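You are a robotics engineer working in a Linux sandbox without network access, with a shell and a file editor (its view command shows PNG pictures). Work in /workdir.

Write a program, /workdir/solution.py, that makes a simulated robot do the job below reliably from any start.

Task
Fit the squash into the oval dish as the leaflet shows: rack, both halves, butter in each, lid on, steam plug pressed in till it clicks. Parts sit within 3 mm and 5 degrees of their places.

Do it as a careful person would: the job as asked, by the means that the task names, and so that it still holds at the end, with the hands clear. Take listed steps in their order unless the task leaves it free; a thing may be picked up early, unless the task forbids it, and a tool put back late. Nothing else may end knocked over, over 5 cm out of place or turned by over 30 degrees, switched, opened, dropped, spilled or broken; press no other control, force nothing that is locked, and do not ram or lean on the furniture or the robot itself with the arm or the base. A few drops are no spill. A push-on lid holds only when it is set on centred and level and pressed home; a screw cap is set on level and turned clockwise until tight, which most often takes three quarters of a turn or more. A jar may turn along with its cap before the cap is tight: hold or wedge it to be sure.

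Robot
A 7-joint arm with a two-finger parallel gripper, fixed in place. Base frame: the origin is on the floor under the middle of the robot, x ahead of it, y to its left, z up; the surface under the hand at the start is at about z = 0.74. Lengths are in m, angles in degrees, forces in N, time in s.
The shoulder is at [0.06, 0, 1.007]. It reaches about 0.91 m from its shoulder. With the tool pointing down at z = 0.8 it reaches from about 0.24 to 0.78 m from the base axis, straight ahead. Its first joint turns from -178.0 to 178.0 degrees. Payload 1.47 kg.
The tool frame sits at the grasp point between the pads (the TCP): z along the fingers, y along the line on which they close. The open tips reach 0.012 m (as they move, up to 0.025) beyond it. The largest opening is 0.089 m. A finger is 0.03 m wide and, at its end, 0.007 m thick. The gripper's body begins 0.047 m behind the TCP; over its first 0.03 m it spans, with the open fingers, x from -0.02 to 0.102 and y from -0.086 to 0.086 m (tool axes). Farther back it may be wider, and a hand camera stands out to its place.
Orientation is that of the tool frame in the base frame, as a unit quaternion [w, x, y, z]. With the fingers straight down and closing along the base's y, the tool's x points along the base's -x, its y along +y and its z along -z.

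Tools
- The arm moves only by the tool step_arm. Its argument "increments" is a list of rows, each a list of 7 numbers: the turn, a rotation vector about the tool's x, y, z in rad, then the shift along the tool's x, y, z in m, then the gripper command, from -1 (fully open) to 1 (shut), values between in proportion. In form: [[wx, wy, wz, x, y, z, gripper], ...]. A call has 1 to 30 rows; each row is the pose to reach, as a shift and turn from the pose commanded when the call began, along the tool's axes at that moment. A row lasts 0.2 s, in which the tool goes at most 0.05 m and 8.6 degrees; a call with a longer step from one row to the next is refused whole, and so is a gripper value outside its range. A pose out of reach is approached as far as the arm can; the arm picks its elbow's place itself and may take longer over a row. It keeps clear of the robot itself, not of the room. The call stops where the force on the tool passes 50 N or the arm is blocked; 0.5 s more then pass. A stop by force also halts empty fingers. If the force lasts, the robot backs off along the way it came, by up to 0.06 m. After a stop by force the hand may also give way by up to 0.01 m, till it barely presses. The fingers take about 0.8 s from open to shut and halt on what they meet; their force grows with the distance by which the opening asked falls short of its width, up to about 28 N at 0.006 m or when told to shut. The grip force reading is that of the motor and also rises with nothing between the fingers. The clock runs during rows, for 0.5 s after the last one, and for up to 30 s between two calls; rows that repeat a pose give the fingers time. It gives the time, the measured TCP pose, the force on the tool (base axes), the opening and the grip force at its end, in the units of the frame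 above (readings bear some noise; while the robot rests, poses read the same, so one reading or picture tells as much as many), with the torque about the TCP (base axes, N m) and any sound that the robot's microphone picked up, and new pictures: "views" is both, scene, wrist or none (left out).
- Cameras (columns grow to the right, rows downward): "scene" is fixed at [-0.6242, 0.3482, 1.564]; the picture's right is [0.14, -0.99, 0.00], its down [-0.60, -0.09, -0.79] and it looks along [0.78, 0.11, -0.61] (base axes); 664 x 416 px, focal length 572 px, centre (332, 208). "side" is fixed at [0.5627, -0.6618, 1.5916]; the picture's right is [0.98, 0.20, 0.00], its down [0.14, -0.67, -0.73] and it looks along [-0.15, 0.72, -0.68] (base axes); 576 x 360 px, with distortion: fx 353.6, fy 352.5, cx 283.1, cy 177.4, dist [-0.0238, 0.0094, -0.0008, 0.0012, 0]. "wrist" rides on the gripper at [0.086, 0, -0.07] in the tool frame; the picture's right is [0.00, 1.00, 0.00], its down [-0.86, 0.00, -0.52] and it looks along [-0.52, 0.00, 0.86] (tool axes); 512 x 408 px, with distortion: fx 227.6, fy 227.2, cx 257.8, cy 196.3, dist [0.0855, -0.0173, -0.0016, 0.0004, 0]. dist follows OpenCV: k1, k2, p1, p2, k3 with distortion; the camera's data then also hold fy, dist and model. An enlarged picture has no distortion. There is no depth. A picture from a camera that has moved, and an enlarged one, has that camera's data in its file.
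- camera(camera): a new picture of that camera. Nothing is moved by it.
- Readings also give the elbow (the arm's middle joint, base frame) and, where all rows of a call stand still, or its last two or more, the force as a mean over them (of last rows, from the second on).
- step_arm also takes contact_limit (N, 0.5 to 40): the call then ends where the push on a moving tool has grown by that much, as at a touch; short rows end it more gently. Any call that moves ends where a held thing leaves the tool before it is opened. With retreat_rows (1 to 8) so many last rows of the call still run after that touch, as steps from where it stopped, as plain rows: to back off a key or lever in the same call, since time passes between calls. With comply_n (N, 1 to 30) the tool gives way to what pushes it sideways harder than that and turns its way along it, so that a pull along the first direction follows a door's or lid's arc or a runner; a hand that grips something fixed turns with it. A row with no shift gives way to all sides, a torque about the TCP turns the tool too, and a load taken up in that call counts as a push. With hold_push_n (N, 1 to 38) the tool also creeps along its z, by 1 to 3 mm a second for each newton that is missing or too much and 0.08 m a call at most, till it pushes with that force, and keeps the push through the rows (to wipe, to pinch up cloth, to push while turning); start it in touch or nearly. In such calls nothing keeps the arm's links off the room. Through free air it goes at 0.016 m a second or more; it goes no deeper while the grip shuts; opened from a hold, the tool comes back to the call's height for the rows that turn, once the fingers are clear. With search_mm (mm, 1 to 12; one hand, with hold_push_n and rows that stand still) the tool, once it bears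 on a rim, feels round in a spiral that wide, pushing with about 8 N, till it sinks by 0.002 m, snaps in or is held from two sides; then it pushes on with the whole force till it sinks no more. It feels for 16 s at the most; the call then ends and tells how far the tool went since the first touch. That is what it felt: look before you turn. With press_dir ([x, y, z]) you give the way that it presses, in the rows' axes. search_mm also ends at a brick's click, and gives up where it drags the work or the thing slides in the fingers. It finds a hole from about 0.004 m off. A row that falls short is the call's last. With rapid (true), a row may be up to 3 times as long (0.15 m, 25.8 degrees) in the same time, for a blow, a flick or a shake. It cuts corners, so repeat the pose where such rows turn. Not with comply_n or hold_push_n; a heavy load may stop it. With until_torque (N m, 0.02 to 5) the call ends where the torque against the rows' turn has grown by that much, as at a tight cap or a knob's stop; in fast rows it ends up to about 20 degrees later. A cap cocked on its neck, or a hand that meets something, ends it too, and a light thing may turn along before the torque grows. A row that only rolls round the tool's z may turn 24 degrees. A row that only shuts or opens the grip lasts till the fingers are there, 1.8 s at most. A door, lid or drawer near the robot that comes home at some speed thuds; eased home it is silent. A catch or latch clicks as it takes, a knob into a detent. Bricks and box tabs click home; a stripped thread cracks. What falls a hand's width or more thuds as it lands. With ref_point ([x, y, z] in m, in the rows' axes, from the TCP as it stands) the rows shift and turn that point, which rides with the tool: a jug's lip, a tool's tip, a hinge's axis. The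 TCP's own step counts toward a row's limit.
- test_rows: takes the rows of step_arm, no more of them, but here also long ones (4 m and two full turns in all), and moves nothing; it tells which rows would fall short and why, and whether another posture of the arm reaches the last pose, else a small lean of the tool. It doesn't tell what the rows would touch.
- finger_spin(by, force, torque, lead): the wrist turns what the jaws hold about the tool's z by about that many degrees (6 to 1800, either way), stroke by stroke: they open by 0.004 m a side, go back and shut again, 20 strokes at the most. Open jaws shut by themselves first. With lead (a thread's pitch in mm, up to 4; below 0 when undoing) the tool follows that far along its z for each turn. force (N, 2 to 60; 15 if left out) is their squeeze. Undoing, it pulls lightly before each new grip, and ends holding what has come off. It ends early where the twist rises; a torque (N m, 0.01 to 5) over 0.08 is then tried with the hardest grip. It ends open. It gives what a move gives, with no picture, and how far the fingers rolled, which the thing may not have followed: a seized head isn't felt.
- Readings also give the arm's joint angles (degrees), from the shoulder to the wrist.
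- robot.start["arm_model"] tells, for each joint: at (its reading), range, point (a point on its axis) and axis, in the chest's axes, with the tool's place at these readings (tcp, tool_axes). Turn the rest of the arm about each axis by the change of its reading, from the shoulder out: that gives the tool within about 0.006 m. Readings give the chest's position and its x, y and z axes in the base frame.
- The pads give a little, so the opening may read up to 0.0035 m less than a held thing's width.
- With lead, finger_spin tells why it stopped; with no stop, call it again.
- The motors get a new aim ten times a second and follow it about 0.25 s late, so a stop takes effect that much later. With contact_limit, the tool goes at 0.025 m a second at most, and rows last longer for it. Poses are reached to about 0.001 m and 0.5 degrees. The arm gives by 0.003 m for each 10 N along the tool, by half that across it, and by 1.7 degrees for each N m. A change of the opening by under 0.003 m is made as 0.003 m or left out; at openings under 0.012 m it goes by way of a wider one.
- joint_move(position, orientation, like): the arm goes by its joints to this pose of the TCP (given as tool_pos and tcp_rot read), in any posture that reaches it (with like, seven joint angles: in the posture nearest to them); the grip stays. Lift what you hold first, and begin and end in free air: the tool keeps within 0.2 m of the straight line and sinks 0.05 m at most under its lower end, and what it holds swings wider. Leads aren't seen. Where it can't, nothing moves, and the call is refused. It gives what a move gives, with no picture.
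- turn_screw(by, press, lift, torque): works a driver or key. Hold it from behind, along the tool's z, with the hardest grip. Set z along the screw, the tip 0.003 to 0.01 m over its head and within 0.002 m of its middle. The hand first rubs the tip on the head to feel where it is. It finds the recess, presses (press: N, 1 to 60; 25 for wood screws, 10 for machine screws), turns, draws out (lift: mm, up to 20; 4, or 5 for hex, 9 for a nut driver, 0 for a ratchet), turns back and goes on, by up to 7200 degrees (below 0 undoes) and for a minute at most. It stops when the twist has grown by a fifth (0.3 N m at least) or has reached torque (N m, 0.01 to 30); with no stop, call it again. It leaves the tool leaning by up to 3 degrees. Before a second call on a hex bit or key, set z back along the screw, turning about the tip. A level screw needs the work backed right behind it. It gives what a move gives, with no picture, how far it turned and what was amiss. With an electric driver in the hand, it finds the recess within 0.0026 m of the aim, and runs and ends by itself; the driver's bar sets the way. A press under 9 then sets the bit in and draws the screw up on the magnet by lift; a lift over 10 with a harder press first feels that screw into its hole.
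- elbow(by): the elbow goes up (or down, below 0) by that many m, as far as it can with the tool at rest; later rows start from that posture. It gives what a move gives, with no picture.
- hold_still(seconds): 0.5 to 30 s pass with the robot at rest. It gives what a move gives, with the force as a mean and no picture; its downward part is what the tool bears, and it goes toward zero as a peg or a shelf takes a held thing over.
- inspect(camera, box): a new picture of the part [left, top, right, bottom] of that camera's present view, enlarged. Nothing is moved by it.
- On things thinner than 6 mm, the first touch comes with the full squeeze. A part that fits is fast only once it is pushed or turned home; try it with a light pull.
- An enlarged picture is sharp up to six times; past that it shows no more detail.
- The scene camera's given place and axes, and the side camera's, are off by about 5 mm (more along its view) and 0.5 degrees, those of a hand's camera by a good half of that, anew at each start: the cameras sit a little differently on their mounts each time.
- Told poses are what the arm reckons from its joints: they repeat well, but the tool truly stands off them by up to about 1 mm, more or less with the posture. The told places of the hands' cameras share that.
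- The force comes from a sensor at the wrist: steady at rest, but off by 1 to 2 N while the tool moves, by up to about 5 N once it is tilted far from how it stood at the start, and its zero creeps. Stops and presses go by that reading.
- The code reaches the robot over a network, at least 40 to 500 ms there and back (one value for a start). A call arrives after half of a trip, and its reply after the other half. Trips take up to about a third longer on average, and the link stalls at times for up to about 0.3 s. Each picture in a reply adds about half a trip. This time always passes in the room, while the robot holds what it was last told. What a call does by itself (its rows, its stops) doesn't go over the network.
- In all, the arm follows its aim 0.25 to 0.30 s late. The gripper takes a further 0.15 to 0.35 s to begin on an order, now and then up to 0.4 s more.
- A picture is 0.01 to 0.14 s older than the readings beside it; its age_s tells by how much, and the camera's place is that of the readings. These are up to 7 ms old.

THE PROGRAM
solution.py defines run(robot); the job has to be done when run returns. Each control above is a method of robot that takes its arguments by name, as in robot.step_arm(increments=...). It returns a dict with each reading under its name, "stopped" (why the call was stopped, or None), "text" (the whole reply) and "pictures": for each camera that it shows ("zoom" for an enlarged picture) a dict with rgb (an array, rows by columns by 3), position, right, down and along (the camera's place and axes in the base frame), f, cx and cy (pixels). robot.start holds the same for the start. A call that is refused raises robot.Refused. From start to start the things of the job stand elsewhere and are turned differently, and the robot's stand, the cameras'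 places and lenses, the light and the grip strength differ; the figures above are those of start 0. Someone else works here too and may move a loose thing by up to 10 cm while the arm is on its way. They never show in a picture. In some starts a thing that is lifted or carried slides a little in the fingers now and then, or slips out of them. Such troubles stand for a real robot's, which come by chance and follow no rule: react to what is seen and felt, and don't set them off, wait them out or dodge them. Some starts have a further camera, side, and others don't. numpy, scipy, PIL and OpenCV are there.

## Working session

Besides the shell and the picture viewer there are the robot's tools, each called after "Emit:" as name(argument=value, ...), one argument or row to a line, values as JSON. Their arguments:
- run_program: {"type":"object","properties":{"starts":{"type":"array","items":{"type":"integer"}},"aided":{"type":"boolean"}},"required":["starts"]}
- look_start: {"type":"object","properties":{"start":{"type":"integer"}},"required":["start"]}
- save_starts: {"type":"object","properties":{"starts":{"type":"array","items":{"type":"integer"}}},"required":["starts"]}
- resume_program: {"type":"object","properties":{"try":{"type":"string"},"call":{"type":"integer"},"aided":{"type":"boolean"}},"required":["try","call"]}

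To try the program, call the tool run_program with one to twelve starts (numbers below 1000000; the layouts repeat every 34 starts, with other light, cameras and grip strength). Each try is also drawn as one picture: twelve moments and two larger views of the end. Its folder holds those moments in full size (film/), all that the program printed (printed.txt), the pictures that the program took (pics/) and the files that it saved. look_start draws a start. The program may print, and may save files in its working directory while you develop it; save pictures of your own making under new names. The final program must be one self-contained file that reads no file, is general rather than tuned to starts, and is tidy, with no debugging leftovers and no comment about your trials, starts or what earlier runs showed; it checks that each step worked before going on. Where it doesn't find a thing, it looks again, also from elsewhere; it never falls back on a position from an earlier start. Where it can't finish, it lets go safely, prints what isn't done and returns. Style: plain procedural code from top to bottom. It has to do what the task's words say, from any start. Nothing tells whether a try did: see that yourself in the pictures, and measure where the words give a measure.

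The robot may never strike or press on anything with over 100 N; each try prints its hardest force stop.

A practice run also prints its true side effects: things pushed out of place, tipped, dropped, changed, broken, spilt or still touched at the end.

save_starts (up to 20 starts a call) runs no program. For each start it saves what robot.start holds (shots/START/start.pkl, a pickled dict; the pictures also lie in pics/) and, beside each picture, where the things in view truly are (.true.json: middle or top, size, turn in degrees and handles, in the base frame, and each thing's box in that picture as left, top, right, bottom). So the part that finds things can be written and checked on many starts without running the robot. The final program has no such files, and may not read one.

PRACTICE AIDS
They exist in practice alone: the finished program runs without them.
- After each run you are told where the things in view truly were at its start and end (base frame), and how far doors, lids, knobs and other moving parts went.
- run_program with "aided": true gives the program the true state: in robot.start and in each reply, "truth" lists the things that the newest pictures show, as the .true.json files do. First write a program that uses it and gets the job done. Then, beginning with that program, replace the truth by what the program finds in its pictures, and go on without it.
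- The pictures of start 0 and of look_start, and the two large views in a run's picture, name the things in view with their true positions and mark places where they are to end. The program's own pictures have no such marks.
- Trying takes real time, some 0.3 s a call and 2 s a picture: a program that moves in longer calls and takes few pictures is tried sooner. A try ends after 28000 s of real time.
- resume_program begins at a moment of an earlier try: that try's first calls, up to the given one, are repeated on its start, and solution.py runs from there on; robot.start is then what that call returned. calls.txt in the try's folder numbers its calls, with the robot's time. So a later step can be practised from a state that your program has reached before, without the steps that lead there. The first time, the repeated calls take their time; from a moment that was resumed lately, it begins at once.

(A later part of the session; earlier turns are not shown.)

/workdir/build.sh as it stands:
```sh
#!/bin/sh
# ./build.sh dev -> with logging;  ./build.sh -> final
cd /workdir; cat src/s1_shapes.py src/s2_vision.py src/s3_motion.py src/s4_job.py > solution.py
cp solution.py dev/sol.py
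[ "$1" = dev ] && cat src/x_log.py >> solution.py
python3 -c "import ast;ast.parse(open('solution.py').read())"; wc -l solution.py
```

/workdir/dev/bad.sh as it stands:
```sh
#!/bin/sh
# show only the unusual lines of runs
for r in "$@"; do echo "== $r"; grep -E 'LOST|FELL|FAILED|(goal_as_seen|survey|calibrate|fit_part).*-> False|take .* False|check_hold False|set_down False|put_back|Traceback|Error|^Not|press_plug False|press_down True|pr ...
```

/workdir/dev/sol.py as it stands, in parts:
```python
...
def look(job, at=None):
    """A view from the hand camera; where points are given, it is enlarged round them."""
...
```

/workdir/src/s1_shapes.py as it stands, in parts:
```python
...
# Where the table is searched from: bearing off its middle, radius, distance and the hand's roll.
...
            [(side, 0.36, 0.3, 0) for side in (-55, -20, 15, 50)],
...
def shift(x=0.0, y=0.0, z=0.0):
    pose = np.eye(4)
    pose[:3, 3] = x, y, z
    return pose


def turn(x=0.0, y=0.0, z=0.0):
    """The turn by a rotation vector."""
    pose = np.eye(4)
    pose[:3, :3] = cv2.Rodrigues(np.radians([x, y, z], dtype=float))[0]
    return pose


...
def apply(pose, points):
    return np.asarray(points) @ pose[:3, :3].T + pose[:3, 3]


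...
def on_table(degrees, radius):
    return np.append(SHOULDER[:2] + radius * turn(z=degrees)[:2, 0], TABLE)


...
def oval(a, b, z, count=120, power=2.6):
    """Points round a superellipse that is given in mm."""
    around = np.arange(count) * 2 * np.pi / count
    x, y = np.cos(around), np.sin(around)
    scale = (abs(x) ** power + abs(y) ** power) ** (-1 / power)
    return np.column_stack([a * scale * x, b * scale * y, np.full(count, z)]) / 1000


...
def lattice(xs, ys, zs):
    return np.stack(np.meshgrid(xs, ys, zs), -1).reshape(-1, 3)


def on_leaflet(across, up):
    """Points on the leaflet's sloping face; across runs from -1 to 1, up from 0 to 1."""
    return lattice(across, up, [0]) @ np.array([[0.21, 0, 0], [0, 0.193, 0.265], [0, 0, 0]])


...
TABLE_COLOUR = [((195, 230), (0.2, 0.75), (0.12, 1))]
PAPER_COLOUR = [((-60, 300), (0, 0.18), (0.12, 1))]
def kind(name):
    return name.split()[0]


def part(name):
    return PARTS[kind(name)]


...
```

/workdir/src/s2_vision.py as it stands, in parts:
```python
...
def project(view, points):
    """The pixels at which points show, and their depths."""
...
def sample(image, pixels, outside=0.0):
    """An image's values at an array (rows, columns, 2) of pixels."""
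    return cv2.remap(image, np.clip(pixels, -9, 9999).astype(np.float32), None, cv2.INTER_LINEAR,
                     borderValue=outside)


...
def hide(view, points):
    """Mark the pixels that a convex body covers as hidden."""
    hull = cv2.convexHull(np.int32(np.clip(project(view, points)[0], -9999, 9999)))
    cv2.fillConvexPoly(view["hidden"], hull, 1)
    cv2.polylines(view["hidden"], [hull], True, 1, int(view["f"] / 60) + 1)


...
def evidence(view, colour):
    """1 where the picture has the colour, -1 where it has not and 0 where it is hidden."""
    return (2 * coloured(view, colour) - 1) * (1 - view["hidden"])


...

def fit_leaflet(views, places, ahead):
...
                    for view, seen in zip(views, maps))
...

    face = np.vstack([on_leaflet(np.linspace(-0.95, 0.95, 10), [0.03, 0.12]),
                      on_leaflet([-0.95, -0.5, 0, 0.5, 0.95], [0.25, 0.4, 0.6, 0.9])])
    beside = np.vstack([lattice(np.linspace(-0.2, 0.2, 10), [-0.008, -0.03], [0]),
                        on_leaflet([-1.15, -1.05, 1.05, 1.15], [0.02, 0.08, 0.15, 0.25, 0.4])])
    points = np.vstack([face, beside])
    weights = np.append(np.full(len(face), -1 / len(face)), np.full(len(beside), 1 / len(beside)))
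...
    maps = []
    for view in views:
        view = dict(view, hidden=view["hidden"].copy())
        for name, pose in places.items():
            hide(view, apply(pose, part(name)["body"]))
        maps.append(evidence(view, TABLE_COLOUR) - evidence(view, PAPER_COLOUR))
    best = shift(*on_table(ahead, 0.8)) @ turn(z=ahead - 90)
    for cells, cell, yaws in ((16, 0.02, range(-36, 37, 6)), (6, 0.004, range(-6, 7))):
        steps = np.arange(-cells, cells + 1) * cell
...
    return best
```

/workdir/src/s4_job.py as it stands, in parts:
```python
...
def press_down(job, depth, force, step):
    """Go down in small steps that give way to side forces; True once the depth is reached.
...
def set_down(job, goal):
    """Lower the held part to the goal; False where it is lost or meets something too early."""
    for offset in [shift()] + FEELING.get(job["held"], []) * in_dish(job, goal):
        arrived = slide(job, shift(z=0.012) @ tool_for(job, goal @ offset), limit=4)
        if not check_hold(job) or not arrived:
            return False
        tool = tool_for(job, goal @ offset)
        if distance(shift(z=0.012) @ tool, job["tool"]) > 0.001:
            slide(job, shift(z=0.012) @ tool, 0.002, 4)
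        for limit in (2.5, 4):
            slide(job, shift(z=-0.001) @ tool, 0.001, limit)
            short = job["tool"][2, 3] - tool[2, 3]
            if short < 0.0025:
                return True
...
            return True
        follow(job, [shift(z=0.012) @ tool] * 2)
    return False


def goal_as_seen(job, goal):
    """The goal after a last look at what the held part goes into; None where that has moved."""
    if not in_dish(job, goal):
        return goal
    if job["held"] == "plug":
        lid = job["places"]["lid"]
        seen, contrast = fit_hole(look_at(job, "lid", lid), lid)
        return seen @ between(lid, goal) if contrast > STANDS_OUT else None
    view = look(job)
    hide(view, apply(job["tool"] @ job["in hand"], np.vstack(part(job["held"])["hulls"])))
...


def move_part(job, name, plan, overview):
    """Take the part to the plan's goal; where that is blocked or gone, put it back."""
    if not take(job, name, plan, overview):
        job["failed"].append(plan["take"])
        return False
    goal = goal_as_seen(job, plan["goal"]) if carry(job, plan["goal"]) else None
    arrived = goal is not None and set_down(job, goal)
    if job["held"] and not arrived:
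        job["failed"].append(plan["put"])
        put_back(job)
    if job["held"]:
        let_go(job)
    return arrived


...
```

```bash
cd /workdir && export OMP_NUM_THREADS=1 && cat > /tmp/e8.py <<'EOF'
import sys; sys.path.insert(0,'/workdir')
from dev.ed import *
rep('''LOOKOUTS = [[(side, 0.58, 0.42, 0) for side in (32, 0, -32)],''','''LOOKOUTS = [[(32, 0.58, 0.42, 0), (0, 0.58, 0.42, 0), (0, 0.76, 0.42, 0), (-32, 0.58, 0.42, 0)],''')
fn('fit_leaflet','''
def fit_leaflet(views, places, ahead):
    """The leaflet's pose: it stands behind the dish, with the table top before and beside it."""
    def scores(pose, shifts):
        shown = sum(sample(seen, project(view, apply(pose, points) + shifts[:, None])[0]) @ weights
                    for view, seen in zip(views, maps))
        behind = (pose[:3, 3] + shifts) @ pose[:3, 1] > (dish @ pose[:3, 1]).max() - 0.02
        return np.where(behind, shown, -np.inf)

    face = np.vstack([on_leaflet(np.linspace(-0.95, 0.95, 10), [0.03, 0.12]),
                      on_leaflet([-0.95, -0.5, 0, 0.5, 0.95], [0.25, 0.4, 0.6, 0.9])])
    beside = np.vstack([lattice(np.linspace(-0.2, 0.2, 10), [-0.008, -0.03], [0]),
                        on_leaflet([-1.15, -1.05, 1.05, 1.15], [0.02, 0.08, 0.15, 0.25, 0.4])])
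    points = np.vstack([face, beside])
    weights = np.append(np.full(len(face), -1 / len(face)), np.full(len(beside), 1 / len(beside)))
    dish = apply(places["dish"], part("dish")["body"])
    maps = []
    for view in views:
        view = dict(view, hidden=view["hidden"].copy())
        for name, pose in places.items():
            hide(view, apply(pose, part(name)["body"]))
        maps.append(evidence(view, TABLE_COLOUR) - evidence(view, PAPER_COLOUR))
    best = shift(*on_table(ahead, 0.8)) @ turn(z=ahead - 90)
    for cells, cell, yaws in ((16, 0.02, range(-36, 37, 6)), (6, 0.004, range(-6, 7))):
        steps = np.arange(-cells, cells + 1) * cell
        shifts = lattice(steps, steps, [0])
        table = np.array([scores(best @ turn(z=yaw), shifts) for yaw in yaws])
        yaw, place = np.unravel_index(table.argmax(), table.shape)
        best = shift(*shifts[place]) @ best @ turn(z=yaws[yaw])
    return best
''')
s=open('src/s4_job.py').read(); a=s.index('    dish, tool = job["places"]["dish"], job["tool"]'); b=s.index('\n\n\ndef move_part')
s=s[:a]+'''    view = look(job)
    hide(view, apply(job["tool"] @ job["in hand"], np.vstack(part(job["held"])["hulls"])))
    rim = project(view, apply(job["places"]["dish"], oval(137, 85, 74)))[0]
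    bare = sample(evidence(view, TABLE_COLOUR), rim[None]) > 0.5
    return goal if bare.mean() < 0.1 else None'''+s[b:]
open('src/s4_job.py','w').write(s)
rep('''        if job["held"] == "plug" and press_down(job, short, 6, 0.0008):
            return True
''','''        if (job["held"] == "rack" and short < 0.007
                or job["held"] == "plug" and press_down(job, short, 6, 0.0008)):
            return True
''')
EOF
python3 /tmp/e8.py && tail -c 30 src/s2_vision.py | od -c | tail -3; ./build.sh dev; python3 - <<'EOF'
import sys,os; sys.path.insert(0,'/workdir')
from dev.lg import *
import dev.lg as G, collections
R=collections.defaultdict(list)
for r in [x for x in sorted(os.listdir('runs')) if x[:3] in('013','015','016')]:
    G._c.clear()
    for f in LOG(r)['fits']:
        if f['who']=='goal_as_seen':
            i=f['ids'][0]; l=E(r,i); v=V(r,i); ev=evidence(v,TABLE_COLOUR)
            R[kind(l['held'])].append([(sample(ev,project(v,apply(shift(*d)@f['start'],oval(137,85,74)))[0][None])>.5).mean() for d in ((0,0),(.06,0),(-.06,0),(0,.06),(0,-.06))])
for k,v in R.items(): v=np.array(v); print(k,len(v),'true max %.2f'%v[:,0].max(),'moved detected %.2f'%(v[:,1:]>=.1).mean())
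EOF
```

```text
0000000   =   y   a   w   s   [   y   a   w   ]   )  \n                
0000020   r   e   t   u   r   n       b   e   s   t  \n  \n  \n
0000036
1457 solution.py
rack 32 true max 0.00 moved detected 0.47
half 45 true max 0.00 moved detected 0.73
butter 42 true max 0.00 moved detected 0.74
lid 23 true max 0.03 moved detected 0.84
```

Emit:
run_program(
  starts=[18,24,25,26,27,28,29,30,31,32,33,6],
  aided=true,
)

```text
start 18: the program ran to its end; ended at 597 s after 372 calls; force stops 0; side effects: none; picture: runs/017_start18/film.png
truly, at the start (base frame, m): oval dish middle [0.523, 0.457, 0.777], turned 49.0 degrees; steaming rack middle [0.775, 0.057, 0.77], turned 46.0 degrees; small squash half middle [0.555, 0.178, 0.765], turned 112.0 degrees; herb butter round middle [0.304, 0.481, 0.753], turned -46.0 degrees; small squash half middle [0.725, 0.328, 0.765], turned -1.0 degrees; herb butter round middle [0.34, 0.516, 0.753], turned -46.0 degrees; domed lid middle [0.18, 0.686, 0.77], turned -77.0 degrees; steam plug middle [0.377, 0.346, 0.751], turned -157.0 degrees; butter saucer middle [0.322, 0.499, 0.744], turned 44.0 degrees; plug stand middle [0.38, 0.574, 0.747], turned -45.0 degrees
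truly, at the end (base frame, m): oval dish middle [0.523, 0.457, 0.777], turned 49.0 degrees; steaming rack middle [0.521, 0.457, 0.776], turned 49.0 degrees; small squash half middle [0.564, 0.504, 0.783], turned 113.0 degrees; herb butter round middle [0.483, 0.41, 0.787], turned -75.0 degrees; small squash half middle [0.483, 0.41, 0.783], turned 103.0 degrees; herb butter round middle [0.564, 0.504, 0.787], turned -90.0 degrees; domed lid middle [0.523, 0.456, 0.837], turned -129.0 degrees; steam plug middle [0.377, 0.346, 0.751], turned -157.0 degrees; butter saucer middle [0.322, 0.499, 0.744], turned 44.0 degrees; plug stand middle [0.38, 0.574, 0.747], turned -45.0 degrees

start 24: the program ran to its end; ended at 439 s after 288 calls; force stops 0; side effects: none; picture: runs/017_start24/film.png
truly, at the start (base frame, m): oval dish middle [0.453, 0.284, 0.777], turned -146.0 degrees; steaming rack middle [0.7, -0.072, 0.77], turned 32.0 degrees; small squash half middle [0.539, 0.045, 0.765], turned -50.0 degrees; herb butter round middle [0.241, 0.327, 0.753], turned -48.0 degrees; small squash half middle [0.682, 0.191, 0.765], turned -21.0 degrees; herb butter round middle [0.278, 0.36, 0.753], turned -48.0 degrees; domed lid middle [0.218, 0.616, 0.77], turned -116.0 degrees; steam plug middle [0.383, 0.426, 0.751], turned -147.0 degrees; butter saucer middle [0.26, 0.344, 0.744], turned 42.0 degrees; plug stand middle [0.345, 0.468, 0.747], turned -45.0 degrees
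truly, at the end (base frame, m): oval dish middle [0.453, 0.284, 0.777], turned -146.0 degrees; steaming rack middle [0.452, 0.284, 0.776], turned -146.0 degrees; small squash half middle [0.504, 0.317, 0.783], turned -61.0 degrees; herb butter round middle [0.504, 0.318, 0.787], turned -63.0 degrees; small squash half middle [0.403, 0.249, 0.783], turned 41.0 degrees; herb butter round middle [0.402, 0.248, 0.787], turned -124.0 degrees; domed lid middle [0.454, 0.283, 0.837], turned -145.0 degrees; steam plug middle [0.454, 0.283, 0.87], turned 94.0 degrees; butter saucer middle [0.26, 0.344, 0.744], turned 42.0 degrees; plug stand middle [0.345, 0.468, 0.747], turned -45.0 degrees

start 25: the program ran to its end; ended at 398 s after 273 calls; force stops 0; side effects: none; picture: runs/017_start25/film.png
truly, at the start (base frame, m): oval dish middle [0.494, 0.33, 0.777], turned -50.0 degrees; steaming rack middle [0.738, -0.011, 0.77], turned 64.0 degrees; small squash half middle [0.579, 0.094, 0.765], turned 127.0 degrees; herb butter round middle [0.285, 0.416, 0.753], turned -52.0 degrees; small squash half middle [0.793, 0.296, 0.765], turned 148.0 degrees; herb butter round middle [0.324, 0.447, 0.753], turned -52.0 degrees; domed lid middle [0.191, 0.629, 0.77], turned -178.0 degrees; steam plug middle [0.255, 0.35, 0.751], turned -81.0 degrees; butter saucer middle [0.305, 0.431, 0.744], turned 38.0 degrees; plug stand middle [0.38, 0.504, 0.747], turned -45.0 degrees
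truly, at the end (base frame, m): oval dish middle [0.493, 0.331, 0.777], turned -49.0 degrees; steaming rack middle [0.494, 0.331, 0.776], turned 130.0 degrees; small squash half middle [0.453, 0.377, 0.783], turned -157.0 degrees; herb butter round middle [0.454, 0.378, 0.787], turned -22.0 degrees; small squash half middle [0.533, 0.284, 0.783], turned 28.0 degrees; herb butter round middle [0.532, 0.284, 0.787], turned 158.0 degrees; domed lid middle [0.494, 0.33, 0.837], turned 134.0 degrees; steam plug middle [0.494, 0.33, 0.87], turned 119.0 degrees; butter saucer middle [0.305, 0.431, 0.744], turned 38.0 degrees; plug stand middle [0.38, 0.504, 0.747], turned -45.0 degrees; squash leaflet middle [0.635, 0.603, 0.873], turned -48.0 degrees

start 26: the program ran to its end; ended at 458 s after 302 calls; force stops 0; side effects: none; picture: runs/017_start26/film.png
truly, at the start (base frame, m): oval dish middle [0.327, 0.377, 0.777], turned -39.0 degrees; steaming rack middle [0.682, 0.059, 0.77], turned -17.0 degrees; small squash half middle [0.468, 0.177, 0.765], turned -39.0 degrees; herb butter round middle [0.108, 0.445, 0.753], turned -50.0 degrees; small squash half middle [0.579, 0.288, 0.765], turned 122.0 degrees; herb butter round middle [0.147, 0.477, 0.753], turned -50.0 degrees; domed lid middle [0.063, 0.695, 0.77], turned -34.0 degrees; steam plug middle [0.411, 0.542, 0.751], turned 48.0 degrees; butter saucer middle [0.127, 0.461, 0.744], turned 40.0 degrees; plug stand middle [0.239, 0.574, 0.747], turned -45.0 degrees
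truly, at the end (base frame, m): oval dish middle [0.327, 0.377, 0.777], turned -39.0 degrees; steaming rack middle [0.328, 0.377, 0.776], turned -40.0 degrees; small squash half middle [0.375, 0.338, 0.783], turned -9.0 degrees; herb butter round middle [0.375, 0.338, 0.787], turned -140.0 degrees; small squash half middle [0.28, 0.416, 0.783], turned -148.0 degrees; herb butter round middle [0.281, 0.417, 0.787], turned -125.0 degrees; domed lid middle [0.328, 0.376, 0.837], turned -41.0 degrees; steam plug middle [0.328, 0.376, 0.87], turned -7.0 degrees; butter saucer middle [0.127, 0.461, 0.744], turned 40.0 degrees; plug stand middle [0.239, 0.574, 0.747], turned -45.0 degrees

start 27: the program ran to its end; ended at 605 s after 369 calls; force stops 0; side effects: none; picture: runs/017_start27/film.png
truly, at the start (base frame, m): oval dish middle [0.452, 0.354, 0.777], turned -45.0 degrees; steaming rack middle [0.75, -0.003, 0.77], turned -71.0 degrees; small squash half middle [0.577, 0.141, 0.765], turned -47.0 degrees; herb butter round middle [0.203, 0.41, 0.753], turned -36.0 degrees; small squash half middle [0.709, 0.347, 0.765], turned -127.0 degrees; herb butter round middle [0.233, 0.45, 0.753], turned -36.0 degrees; domed lid middle [0.149, 0.695, 0.77], turned -68.0 degrees; steam plug middle [0.312, 0.463, 0.751], turned 132.0 degrees
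truly, at the end (base frame, m): oval dish middle [0.452, 0.354, 0.777], turned -45.0 degrees; steaming rack middle [0.452, 0.354, 0.776], turned -45.0 degrees; small squash half middle [0.41, 0.397, 0.783], turned 29.0 degrees; herb butter round middle [0.496, 0.31, 0.787], turned -66.0 degrees; small squash half middle [0.496, 0.31, 0.783], turned 173.0 degrees; herb butter round middle [0.409, 0.397, 0.787], turned -66.0 degrees; domed lid middle [0.453, 0.354, 0.837], turned -43.0 degrees; steam plug middle [0.58, 0.141, 0.751], turned 105.0 degrees

start 28: the program ran to its end; ended at 489 s after 271 calls; force stops 0; side effects: none; picture: runs/017_start28/film.png
truly, at the start (base frame, m): oval dish middle [0.424, 0.406, 0.777], turned -44.0 degrees; steaming rack middle [0.855, 0.254, 0.77], turned 45.0 degrees; small squash half middle [0.545, 0.199, 0.765], turned -46.0 degrees; herb butter round middle [0.229, 0.496, 0.753], turned -48.0 degrees; small squash half middle [0.643, 0.28, 0.765], turned 40.0 degrees; herb butter round middle [0.266, 0.529, 0.753], turned -48.0 degrees; domed lid middle [0.173, 0.674, 0.77], turned 56.0 degrees; steam plug middle [0.453, 0.556, 0.751], turned 152.0 degrees; butter saucer middle [0.247, 0.512, 0.744], turned 42.0 degrees; plug stand middle [0.345, 0.61, 0.747], turned -45.0 degrees
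truly, at the end (base frame, m): oval dish middle [0.424, 0.406, 0.777], turned -44.0 degrees; steaming rack middle [0.424, 0.406, 0.776], turned 135.0 degrees; small squash half middle [0.379, 0.449, 0.783], turned 14.0 degrees; herb butter round middle [0.469, 0.364, 0.787], turned -94.0 degrees; small squash half middle [0.469, 0.364, 0.783], turned 25.0 degrees; herb butter round middle [0.379, 0.45, 0.787], turned 11.0 degrees; domed lid middle [0.423, 0.406, 0.837], turned -44.0 degrees; steam plug middle [0.423, 0.406, 0.87], turned -42.0 degrees; butter saucer middle [0.247, 0.512, 0.744], turned 42.0 degrees; plug stand middle [0.345, 0.61, 0.747], turned -45.0 degrees

start 29: the program ran to its end; ended at 465 s after 289 calls; force stops 0; side effects: none; picture: runs/017_start29/film.png
truly, at the start (base frame, m): oval dish middle [0.375, 0.289, 0.777], turned -43.0 degrees; steaming rack middle [0.682, -0.036, 0.77], turned -131.0 degrees; small squash half middle [0.541, 0.072, 0.765], turned -11.0 degrees; herb butter round middle [0.136, 0.331, 0.753], turned -42.0 degrees; small squash half middle [0.633, 0.207, 0.765], turned 9.0 degrees; herb butter round middle [0.17, 0.368, 0.753], turned -42.0 degrees; domed lid middle [0.099, 0.611, 0.77], turned 143.0 degrees; steam plug middle [0.39, 0.494, 0.751], turned 147.0 degrees
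truly, at the end (base frame, m): oval dish middle [0.375, 0.289, 0.777], turned -43.0 degrees; steaming rack middle [0.375, 0.29, 0.776], turned -43.0 degrees; small squash half middle [0.42, 0.247, 0.783], turned 1.0 degrees; herb butter round middle [0.42, 0.248, 0.787], turned -87.0 degrees; small squash half middle [0.329, 0.331, 0.783], turned 88.0 degrees; herb butter round middle [0.33, 0.332, 0.787], turned -52.0 degrees; domed lid middle [0.375, 0.288, 0.837], turned 135.0 degrees; steam plug middle [0.375, 0.288, 0.87], turned 114.0 degrees; butter saucer middle [0.153, 0.349, 0.744], turned 48.0 degrees; plug stand middle [0.274, 0.468, 0.747], turned -45.0 degrees

start 30: the program ran to its end; ended at 609 s after 338 calls; force stops 0; side effects: none; picture: runs/017_start30/film.png
truly, at the start (base frame, m): oval dish middle [0.493, 0.344, 0.777], turned -42.0 degrees; steaming rack middle [0.809, 0.025, 0.77], turned 34.0 degrees; small squash half middle [0.606, 0.146, 0.765], turned -37.0 degrees; herb butter round middle [0.315, 0.457, 0.753], turned -52.0 degrees; small squash half middle [0.717, 0.234, 0.765], turned -124.0 degrees; herb butter round middle [0.355, 0.488, 0.753], turned -52.0 degrees; domed lid middle [0.231, 0.693, 0.77], turned 26.0 degrees; steam plug middle [0.633, 0.469, 0.751], turned -30.0 degrees; butter saucer middle [0.335, 0.473, 0.744], turned 38.0 degrees; plug stand middle [0.416, 0.539, 0.747], turned -45.0 degrees
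truly, at the end (base frame, m): oval dish middle [0.493, 0.344, 0.777], turned -42.0 degrees; steaming rack middle [0.493, 0.344, 0.776], turned -43.0 degrees; small squash half middle [0.539, 0.302, 0.783], turned -6.0 degrees; herb butter round middle [0.539, 0.302, 0.787], turned -142.0 degrees; small squash half middle [0.448, 0.385, 0.783], turned -123.0 degrees; herb butter round middle [0.447, 0.386, 0.787], turned -126.0 degrees; domed lid middle [0.493, 0.344, 0.837], turned -43.0 degrees; steam plug middle [0.493, 0.344, 0.87], turned 109.0 degrees; butter saucer middle [0.335, 0.473, 0.744], turned 38.0 degrees; plug stand middle [0.416, 0.539, 0.747], turned -45.0 degrees

start 31: the program ran to its end; ended at 613 s after 341 calls; force stops 0; side effects: none; picture: runs/017_start31/film.png
truly, at the start (base frame, m): oval dish middle [0.372, 0.416, 0.777], turned -33.0 degrees; steaming rack middle [0.685, 0.105, 0.77], turned 60.0 degrees; small squash half middle [0.479, 0.172, 0.765], turned -36.0 degrees; herb butter round middle [0.139, 0.5, 0.753], turned -48.0 degrees; small squash half middle [0.576, 0.256, 0.765], turned 42.0 degrees; herb butter round middle [0.176, 0.534, 0.753], turned -48.0 degrees; domed lid middle [0.186, 0.823, 0.77], turned -25.0 degrees; steam plug middle [0.282, 0.28, 0.751], turned -99.0 degrees; butter saucer middle [0.157, 0.517, 0.744], turned 42.0 degrees; plug stand middle [0.274, 0.61, 0.747], turned -45.0 degrees
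truly, at the end (base frame, m): oval dish middle [0.372, 0.416, 0.777], turned -33.0 degrees; steaming rack middle [0.373, 0.415, 0.776], turned 147.0 degrees; small squash half middle [0.423, 0.381, 0.783], turned -20.0 degrees; herb butter round middle [0.321, 0.449, 0.787], turned -65.0 degrees; small squash half middle [0.321, 0.449, 0.783], turned 116.0 degrees; herb butter round middle [0.424, 0.382, 0.787], turned -93.0 degrees; domed lid middle [0.374, 0.414, 0.837], turned -34.0 degrees; steam plug middle [0.374, 0.414, 0.87], turned 145.0 degrees; butter saucer middle [0.157, 0.517, 0.744], turned 42.0 degrees; plug stand middle [0.274, 0.61, 0.747], turned -45.0 degrees

start 32: the program ran to its end; ended at 102 s after 50 calls; force stops 0; side effects: none; picture: runs/017_start32/film.png
truly, at the start (base frame, m): oval dish middle [0.392, 0.367, 0.777], turned -44.0 degrees; steaming rack middle [0.737, 0.059, 0.77], turned 170.0 degrees; small squash half middle [0.467, 0.113, 0.765], turned -44.0 degrees; herb butter round middle [0.194, 0.448, 0.753], turned -40.0 degrees; small squash half middle [0.572, 0.225, 0.765], turned 22.0 degrees; herb butter round middle [0.226, 0.486, 0.753], turned -40.0 degrees; domed lid middle [0.134, 0.665, 0.77], turned 63.0 degrees; steam plug middle [0.254, 0.268, 0.751], turned -114.0 degrees
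truly, at the end (base frame, m): oval dish middle [0.392, 0.367, 0.777], turned -44.0 degrees; steaming rack middle [0.737, 0.059, 0.77], turned 170.0 degrees; small squash half middle [0.467, 0.113, 0.765], turned -44.0 degrees; herb butter round middle [0.194, 0.448, 0.753], turned -40.0 degrees; small squash half middle [0.572, 0.225, 0.765], turned 22.0 degrees; herb butter round middle [0.226, 0.486, 0.753], turned -40.0 degrees; domed lid middle [0.134, 0.665, 0.77], turned 63.0 degrees; steam plug middle [0.254, 0.268, 0.751], turned -114.0 degrees; squash leaflet middle [0.628, 0.494, 0.873], turned -40.0 degrees

start 33: the program ran to its end; ended at 1073 s after 597 calls; force stops 0; side effects: none; picture: runs/017_start33/film.png
truly, at the start (base frame, m): oval dish middle [0.36, 0.342, 0.777], turned -39.0 degrees; steaming rack middle [0.744, 0.052, 0.77], turned -61.0 degrees; small squash half middle [0.473, 0.14, 0.765], turned 48.0 degrees; herb butter round middle [0.167, 0.467, 0.753], turned -64.0 degrees; small squash half middle [0.607, 0.234, 0.765], turned 129.0 degrees; herb butter round middle [0.212, 0.489, 0.753], turned -64.0 degrees; domed lid middle [0.063, 0.659, 0.77], turned 130.0 degrees; steam plug middle [0.549, 0.374, 0.751], turned 39.0 degrees
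truly, at the end (base frame, m): oval dish middle [0.36, 0.342, 0.777], turned -39.0 degrees; steaming rack middle [0.36, 0.342, 0.776], turned -40.0 degrees; small squash half middle [0.408, 0.303, 0.783], turned 92.0 degrees; herb butter round middle [0.408, 0.302, 0.787], turned -124.0 degrees; small squash half middle [0.312, 0.382, 0.783], turned -154.0 degrees; herb butter round middle [0.312, 0.381, 0.787], turned -94.0 degrees; domed lid middle [0.359, 0.344, 0.837], turned 143.0 degrees; steam plug middle [0.549, 0.374, 0.751], turned 39.0 degrees; butter saucer middle [0.189, 0.478, 0.744], turned 26.0 degrees; plug stand middle [0.274, 0.539, 0.747], turned -45.0 degrees

start 6: the program ran to its end; ended at 511 s after 296 calls; force stops 0; side effects: none; picture: runs/017_start6/film.png
truly, at the start (base frame, m): oval dish middle [0.478, 0.249, 0.777], turned 132.0 degrees; steaming rack middle [0.852, -0.05, 0.77], turned 18.0 degrees; small squash half middle [0.567, -0.014, 0.765], turned -114.0 degrees; herb butter round middle [0.29, 0.336, 0.753], turned -46.0 degrees; small squash half middle [0.701, 0.115, 0.765], turned 51.0 degrees; herb butter round middle [0.326, 0.371, 0.753], turned -46.0 degrees; domed lid middle [0.305, 0.558, 0.77], turned 44.0 degrees; steam plug middle [0.31, 0.235, 0.751], turned 60.0 degrees
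truly, at the end (base frame, m): oval dish middle [0.478, 0.249, 0.777], turned 132.0 degrees; steaming rack middle [0.477, 0.248, 0.776], turned -47.0 degrees; small squash half middle [0.436, 0.293, 0.783], turned -27.0 degrees; herb butter round middle [0.521, 0.203, 0.787], turned -31.0 degrees; small squash half middle [0.521, 0.204, 0.783], turned 37.0 degrees; herb butter round middle [0.437, 0.293, 0.787], turned 44.0 degrees; domed lid middle [0.478, 0.249, 0.837], turned -47.0 degrees; steam plug middle [0.478, 0.249, 0.87], turned 53.0 degrees; butter saucer middle [0.308, 0.353, 0.744], turned 44.0 degrees; plug stand middle [0.38, 0.433, 0.747], turned -45.0 degrees
```

```bash
cd /workdir && sh dev/bad.sh $(ls runs | grep ^017) | grep -v BETTER
```

```text
== 017_start18
 178.7 in_place half 2 False off [1. 1.8 0. ]
 354.3 take plug False gap 0.03 grip 0.1 call 222 [48.6, 17.6, -0.9, 133.1, -5.6, 24.0, 30.3]
 595.3 fit_part plug -> False
Not done: plug, click (plug could not be brought to its place).
== 017_start24
 108.7 take half 1 False gap 0.0396 grip 0.0 call 64 [3.9, 16.4, -7.3, 119.3, 15.6, 48.7, -28.7]
== 017_start25
 72.0 check_hold False pic 16 gap 0.026 LOST
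== 017_start26
 130.1 in_place half 1 False off [0.8 1.7 0.1]
== 017_start27
 299.4 take plug False gap 0.0304 grip 0.1 call 201 [63.1, 24.4, -0.1, 112.7, -7.9, 45.2, 116.2]
 603.1 fit_part plug -> False
Not done: plug, click (plug could not be brought to its place).
== 017_start28
== 017_start29
 207.7 in_place half 2 False off [-0.1 2.1 0.1]
== 017_start30
 90.5 check_hold False pic 19 gap 0.0081 [492.8 343.3 788. ] tilt 0.2 ERR [-0.2 0.3 0. ] ttilt 0 dyaw -0.4 inhand [23.1 
 90.5 set_down False off [ 0.3 -0.1 12.1] F [-0.3 -0.9 0.2] [45.0, 55.1, -8.7, 59.5, 2.2, 95.7, -9.9]
 106.9 put_back -> None
 156.5 check_hold False pic 28 gap 0.0081 [493.5 343.4 787.5] tilt 0.4 ERR [ 0.5 -0.6 0.5] ttilt 1 dyaw 0.2 inhand [23.2
 156.5 set_down False off [ 0.5 0. 11.6] F [-0.3 -1. 0.4] [44.4, 54.7, -7.4, 60.0, 1.2, 95.1, -9.0]
 173.1 put_back -> None
== 017_start31
 146.3 in_place rack False off [ 1.9 -0.5 0.1]
 163.6 check_hold False pic 34 gap 0.0259 LOST
 170.5 in_place rack False off [ 2.8 -1.4 0.1]
 557.1 press_down True depth 3.7 F [-0.8 1.5 -0.3]
== 017_start32
 44.2 follow FELL SHORT [-174.4 483.5 959. ] lean 25 roll -2 of [-181.7 493.5 960.9] lean 25 roll -1 [176.6, -2.3, -60.5
 44.2 go_to_see FAILED (array([-0.3, 0.6, 0.7]), 0.33, 0)
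 45.3 move_joints FAILED [-174.4 483.5 959. ] lean 25 roll -2
 99.8 survey ['dish', 'rack', 'half 1', 'half 2', 'leaflet', 'butter 1', 'butter 2', 'lid', 'plug', 'stand'] -> False
Not done: rack, half 1, half 2, butter 1, butter 2, lid, plug, click (the dish was not found).
== 017_start33
 372.0 in_place lid False off [ 0.2 -0.1 0. ]
 414.9 set_down False off [-0.4 -0.6 12.3] F [-0.4 -0.2 -4.4] [42.2, 3.0, 6.6, 127.4, -0.8, 49.6, 18.1]
 423.4 put_back -> None
 440.3 in_place lid False off [0.2 0.3 0. ]
 484.7 set_down False off [ 0. -0.4 12.1] F [-0.2 0.2 -4.6] [42.4, 2.9, 6.6, 127.5, -1.0, 49.4, -11.5]
 494.1 put_back -> None
 512.4 in_place lid False off [-0.4 0.5 0. ]
 555.7 set_down False off [ 0.2 0.1 11.7] F [-0.2 0. -4.4] [26.9, 3.3, 21.9, 127.3, -1.0, 49.8, 78.0]
 565.3 put_back -> None
 582.7 in_place lid False off [-0.5 1.6 0. ]
== 017_start6
 155.9 in_place half 1 False off [ 2. -0.6 0. ]
 402.6 take plug False gap 0.0356 grip 0.0 call 232 [54.3, -4.1, 2.2, 154.4, -51.1, 39.5, -50.5]
```

```bash
cd /workdir; ls; wc -l src/*.py; ls runs 2>/dev/null | tail -30
```

```text
build.sh
dev
pics
runs
shots
solution.py
src
start0
   23 src/e1.py
   46 src/e2.py
   10 src/e3.py
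    9 src/e4.py
  299 src/s1_shapes.py
  353 src/s2_vision.py
  346 src/s3_motion.py
  378 src/s4_job.py
   73 src/x_base.py
   81 src/x_log.py
 1618 total
013_start8
014_start13
015_start10
015_start12
015_start13
015_start14
015_start15
015_start16
015_start17
015_start5
016_start14
016_start18
016_start19
016_start20
016_start21
016_start22
016_start23
016_start5
017_start18
017_start24
017_start25
017_start26
017_start27
017_start28
017_start29
017_start30
017_start31
017_start32
017_start33
017_start6
```

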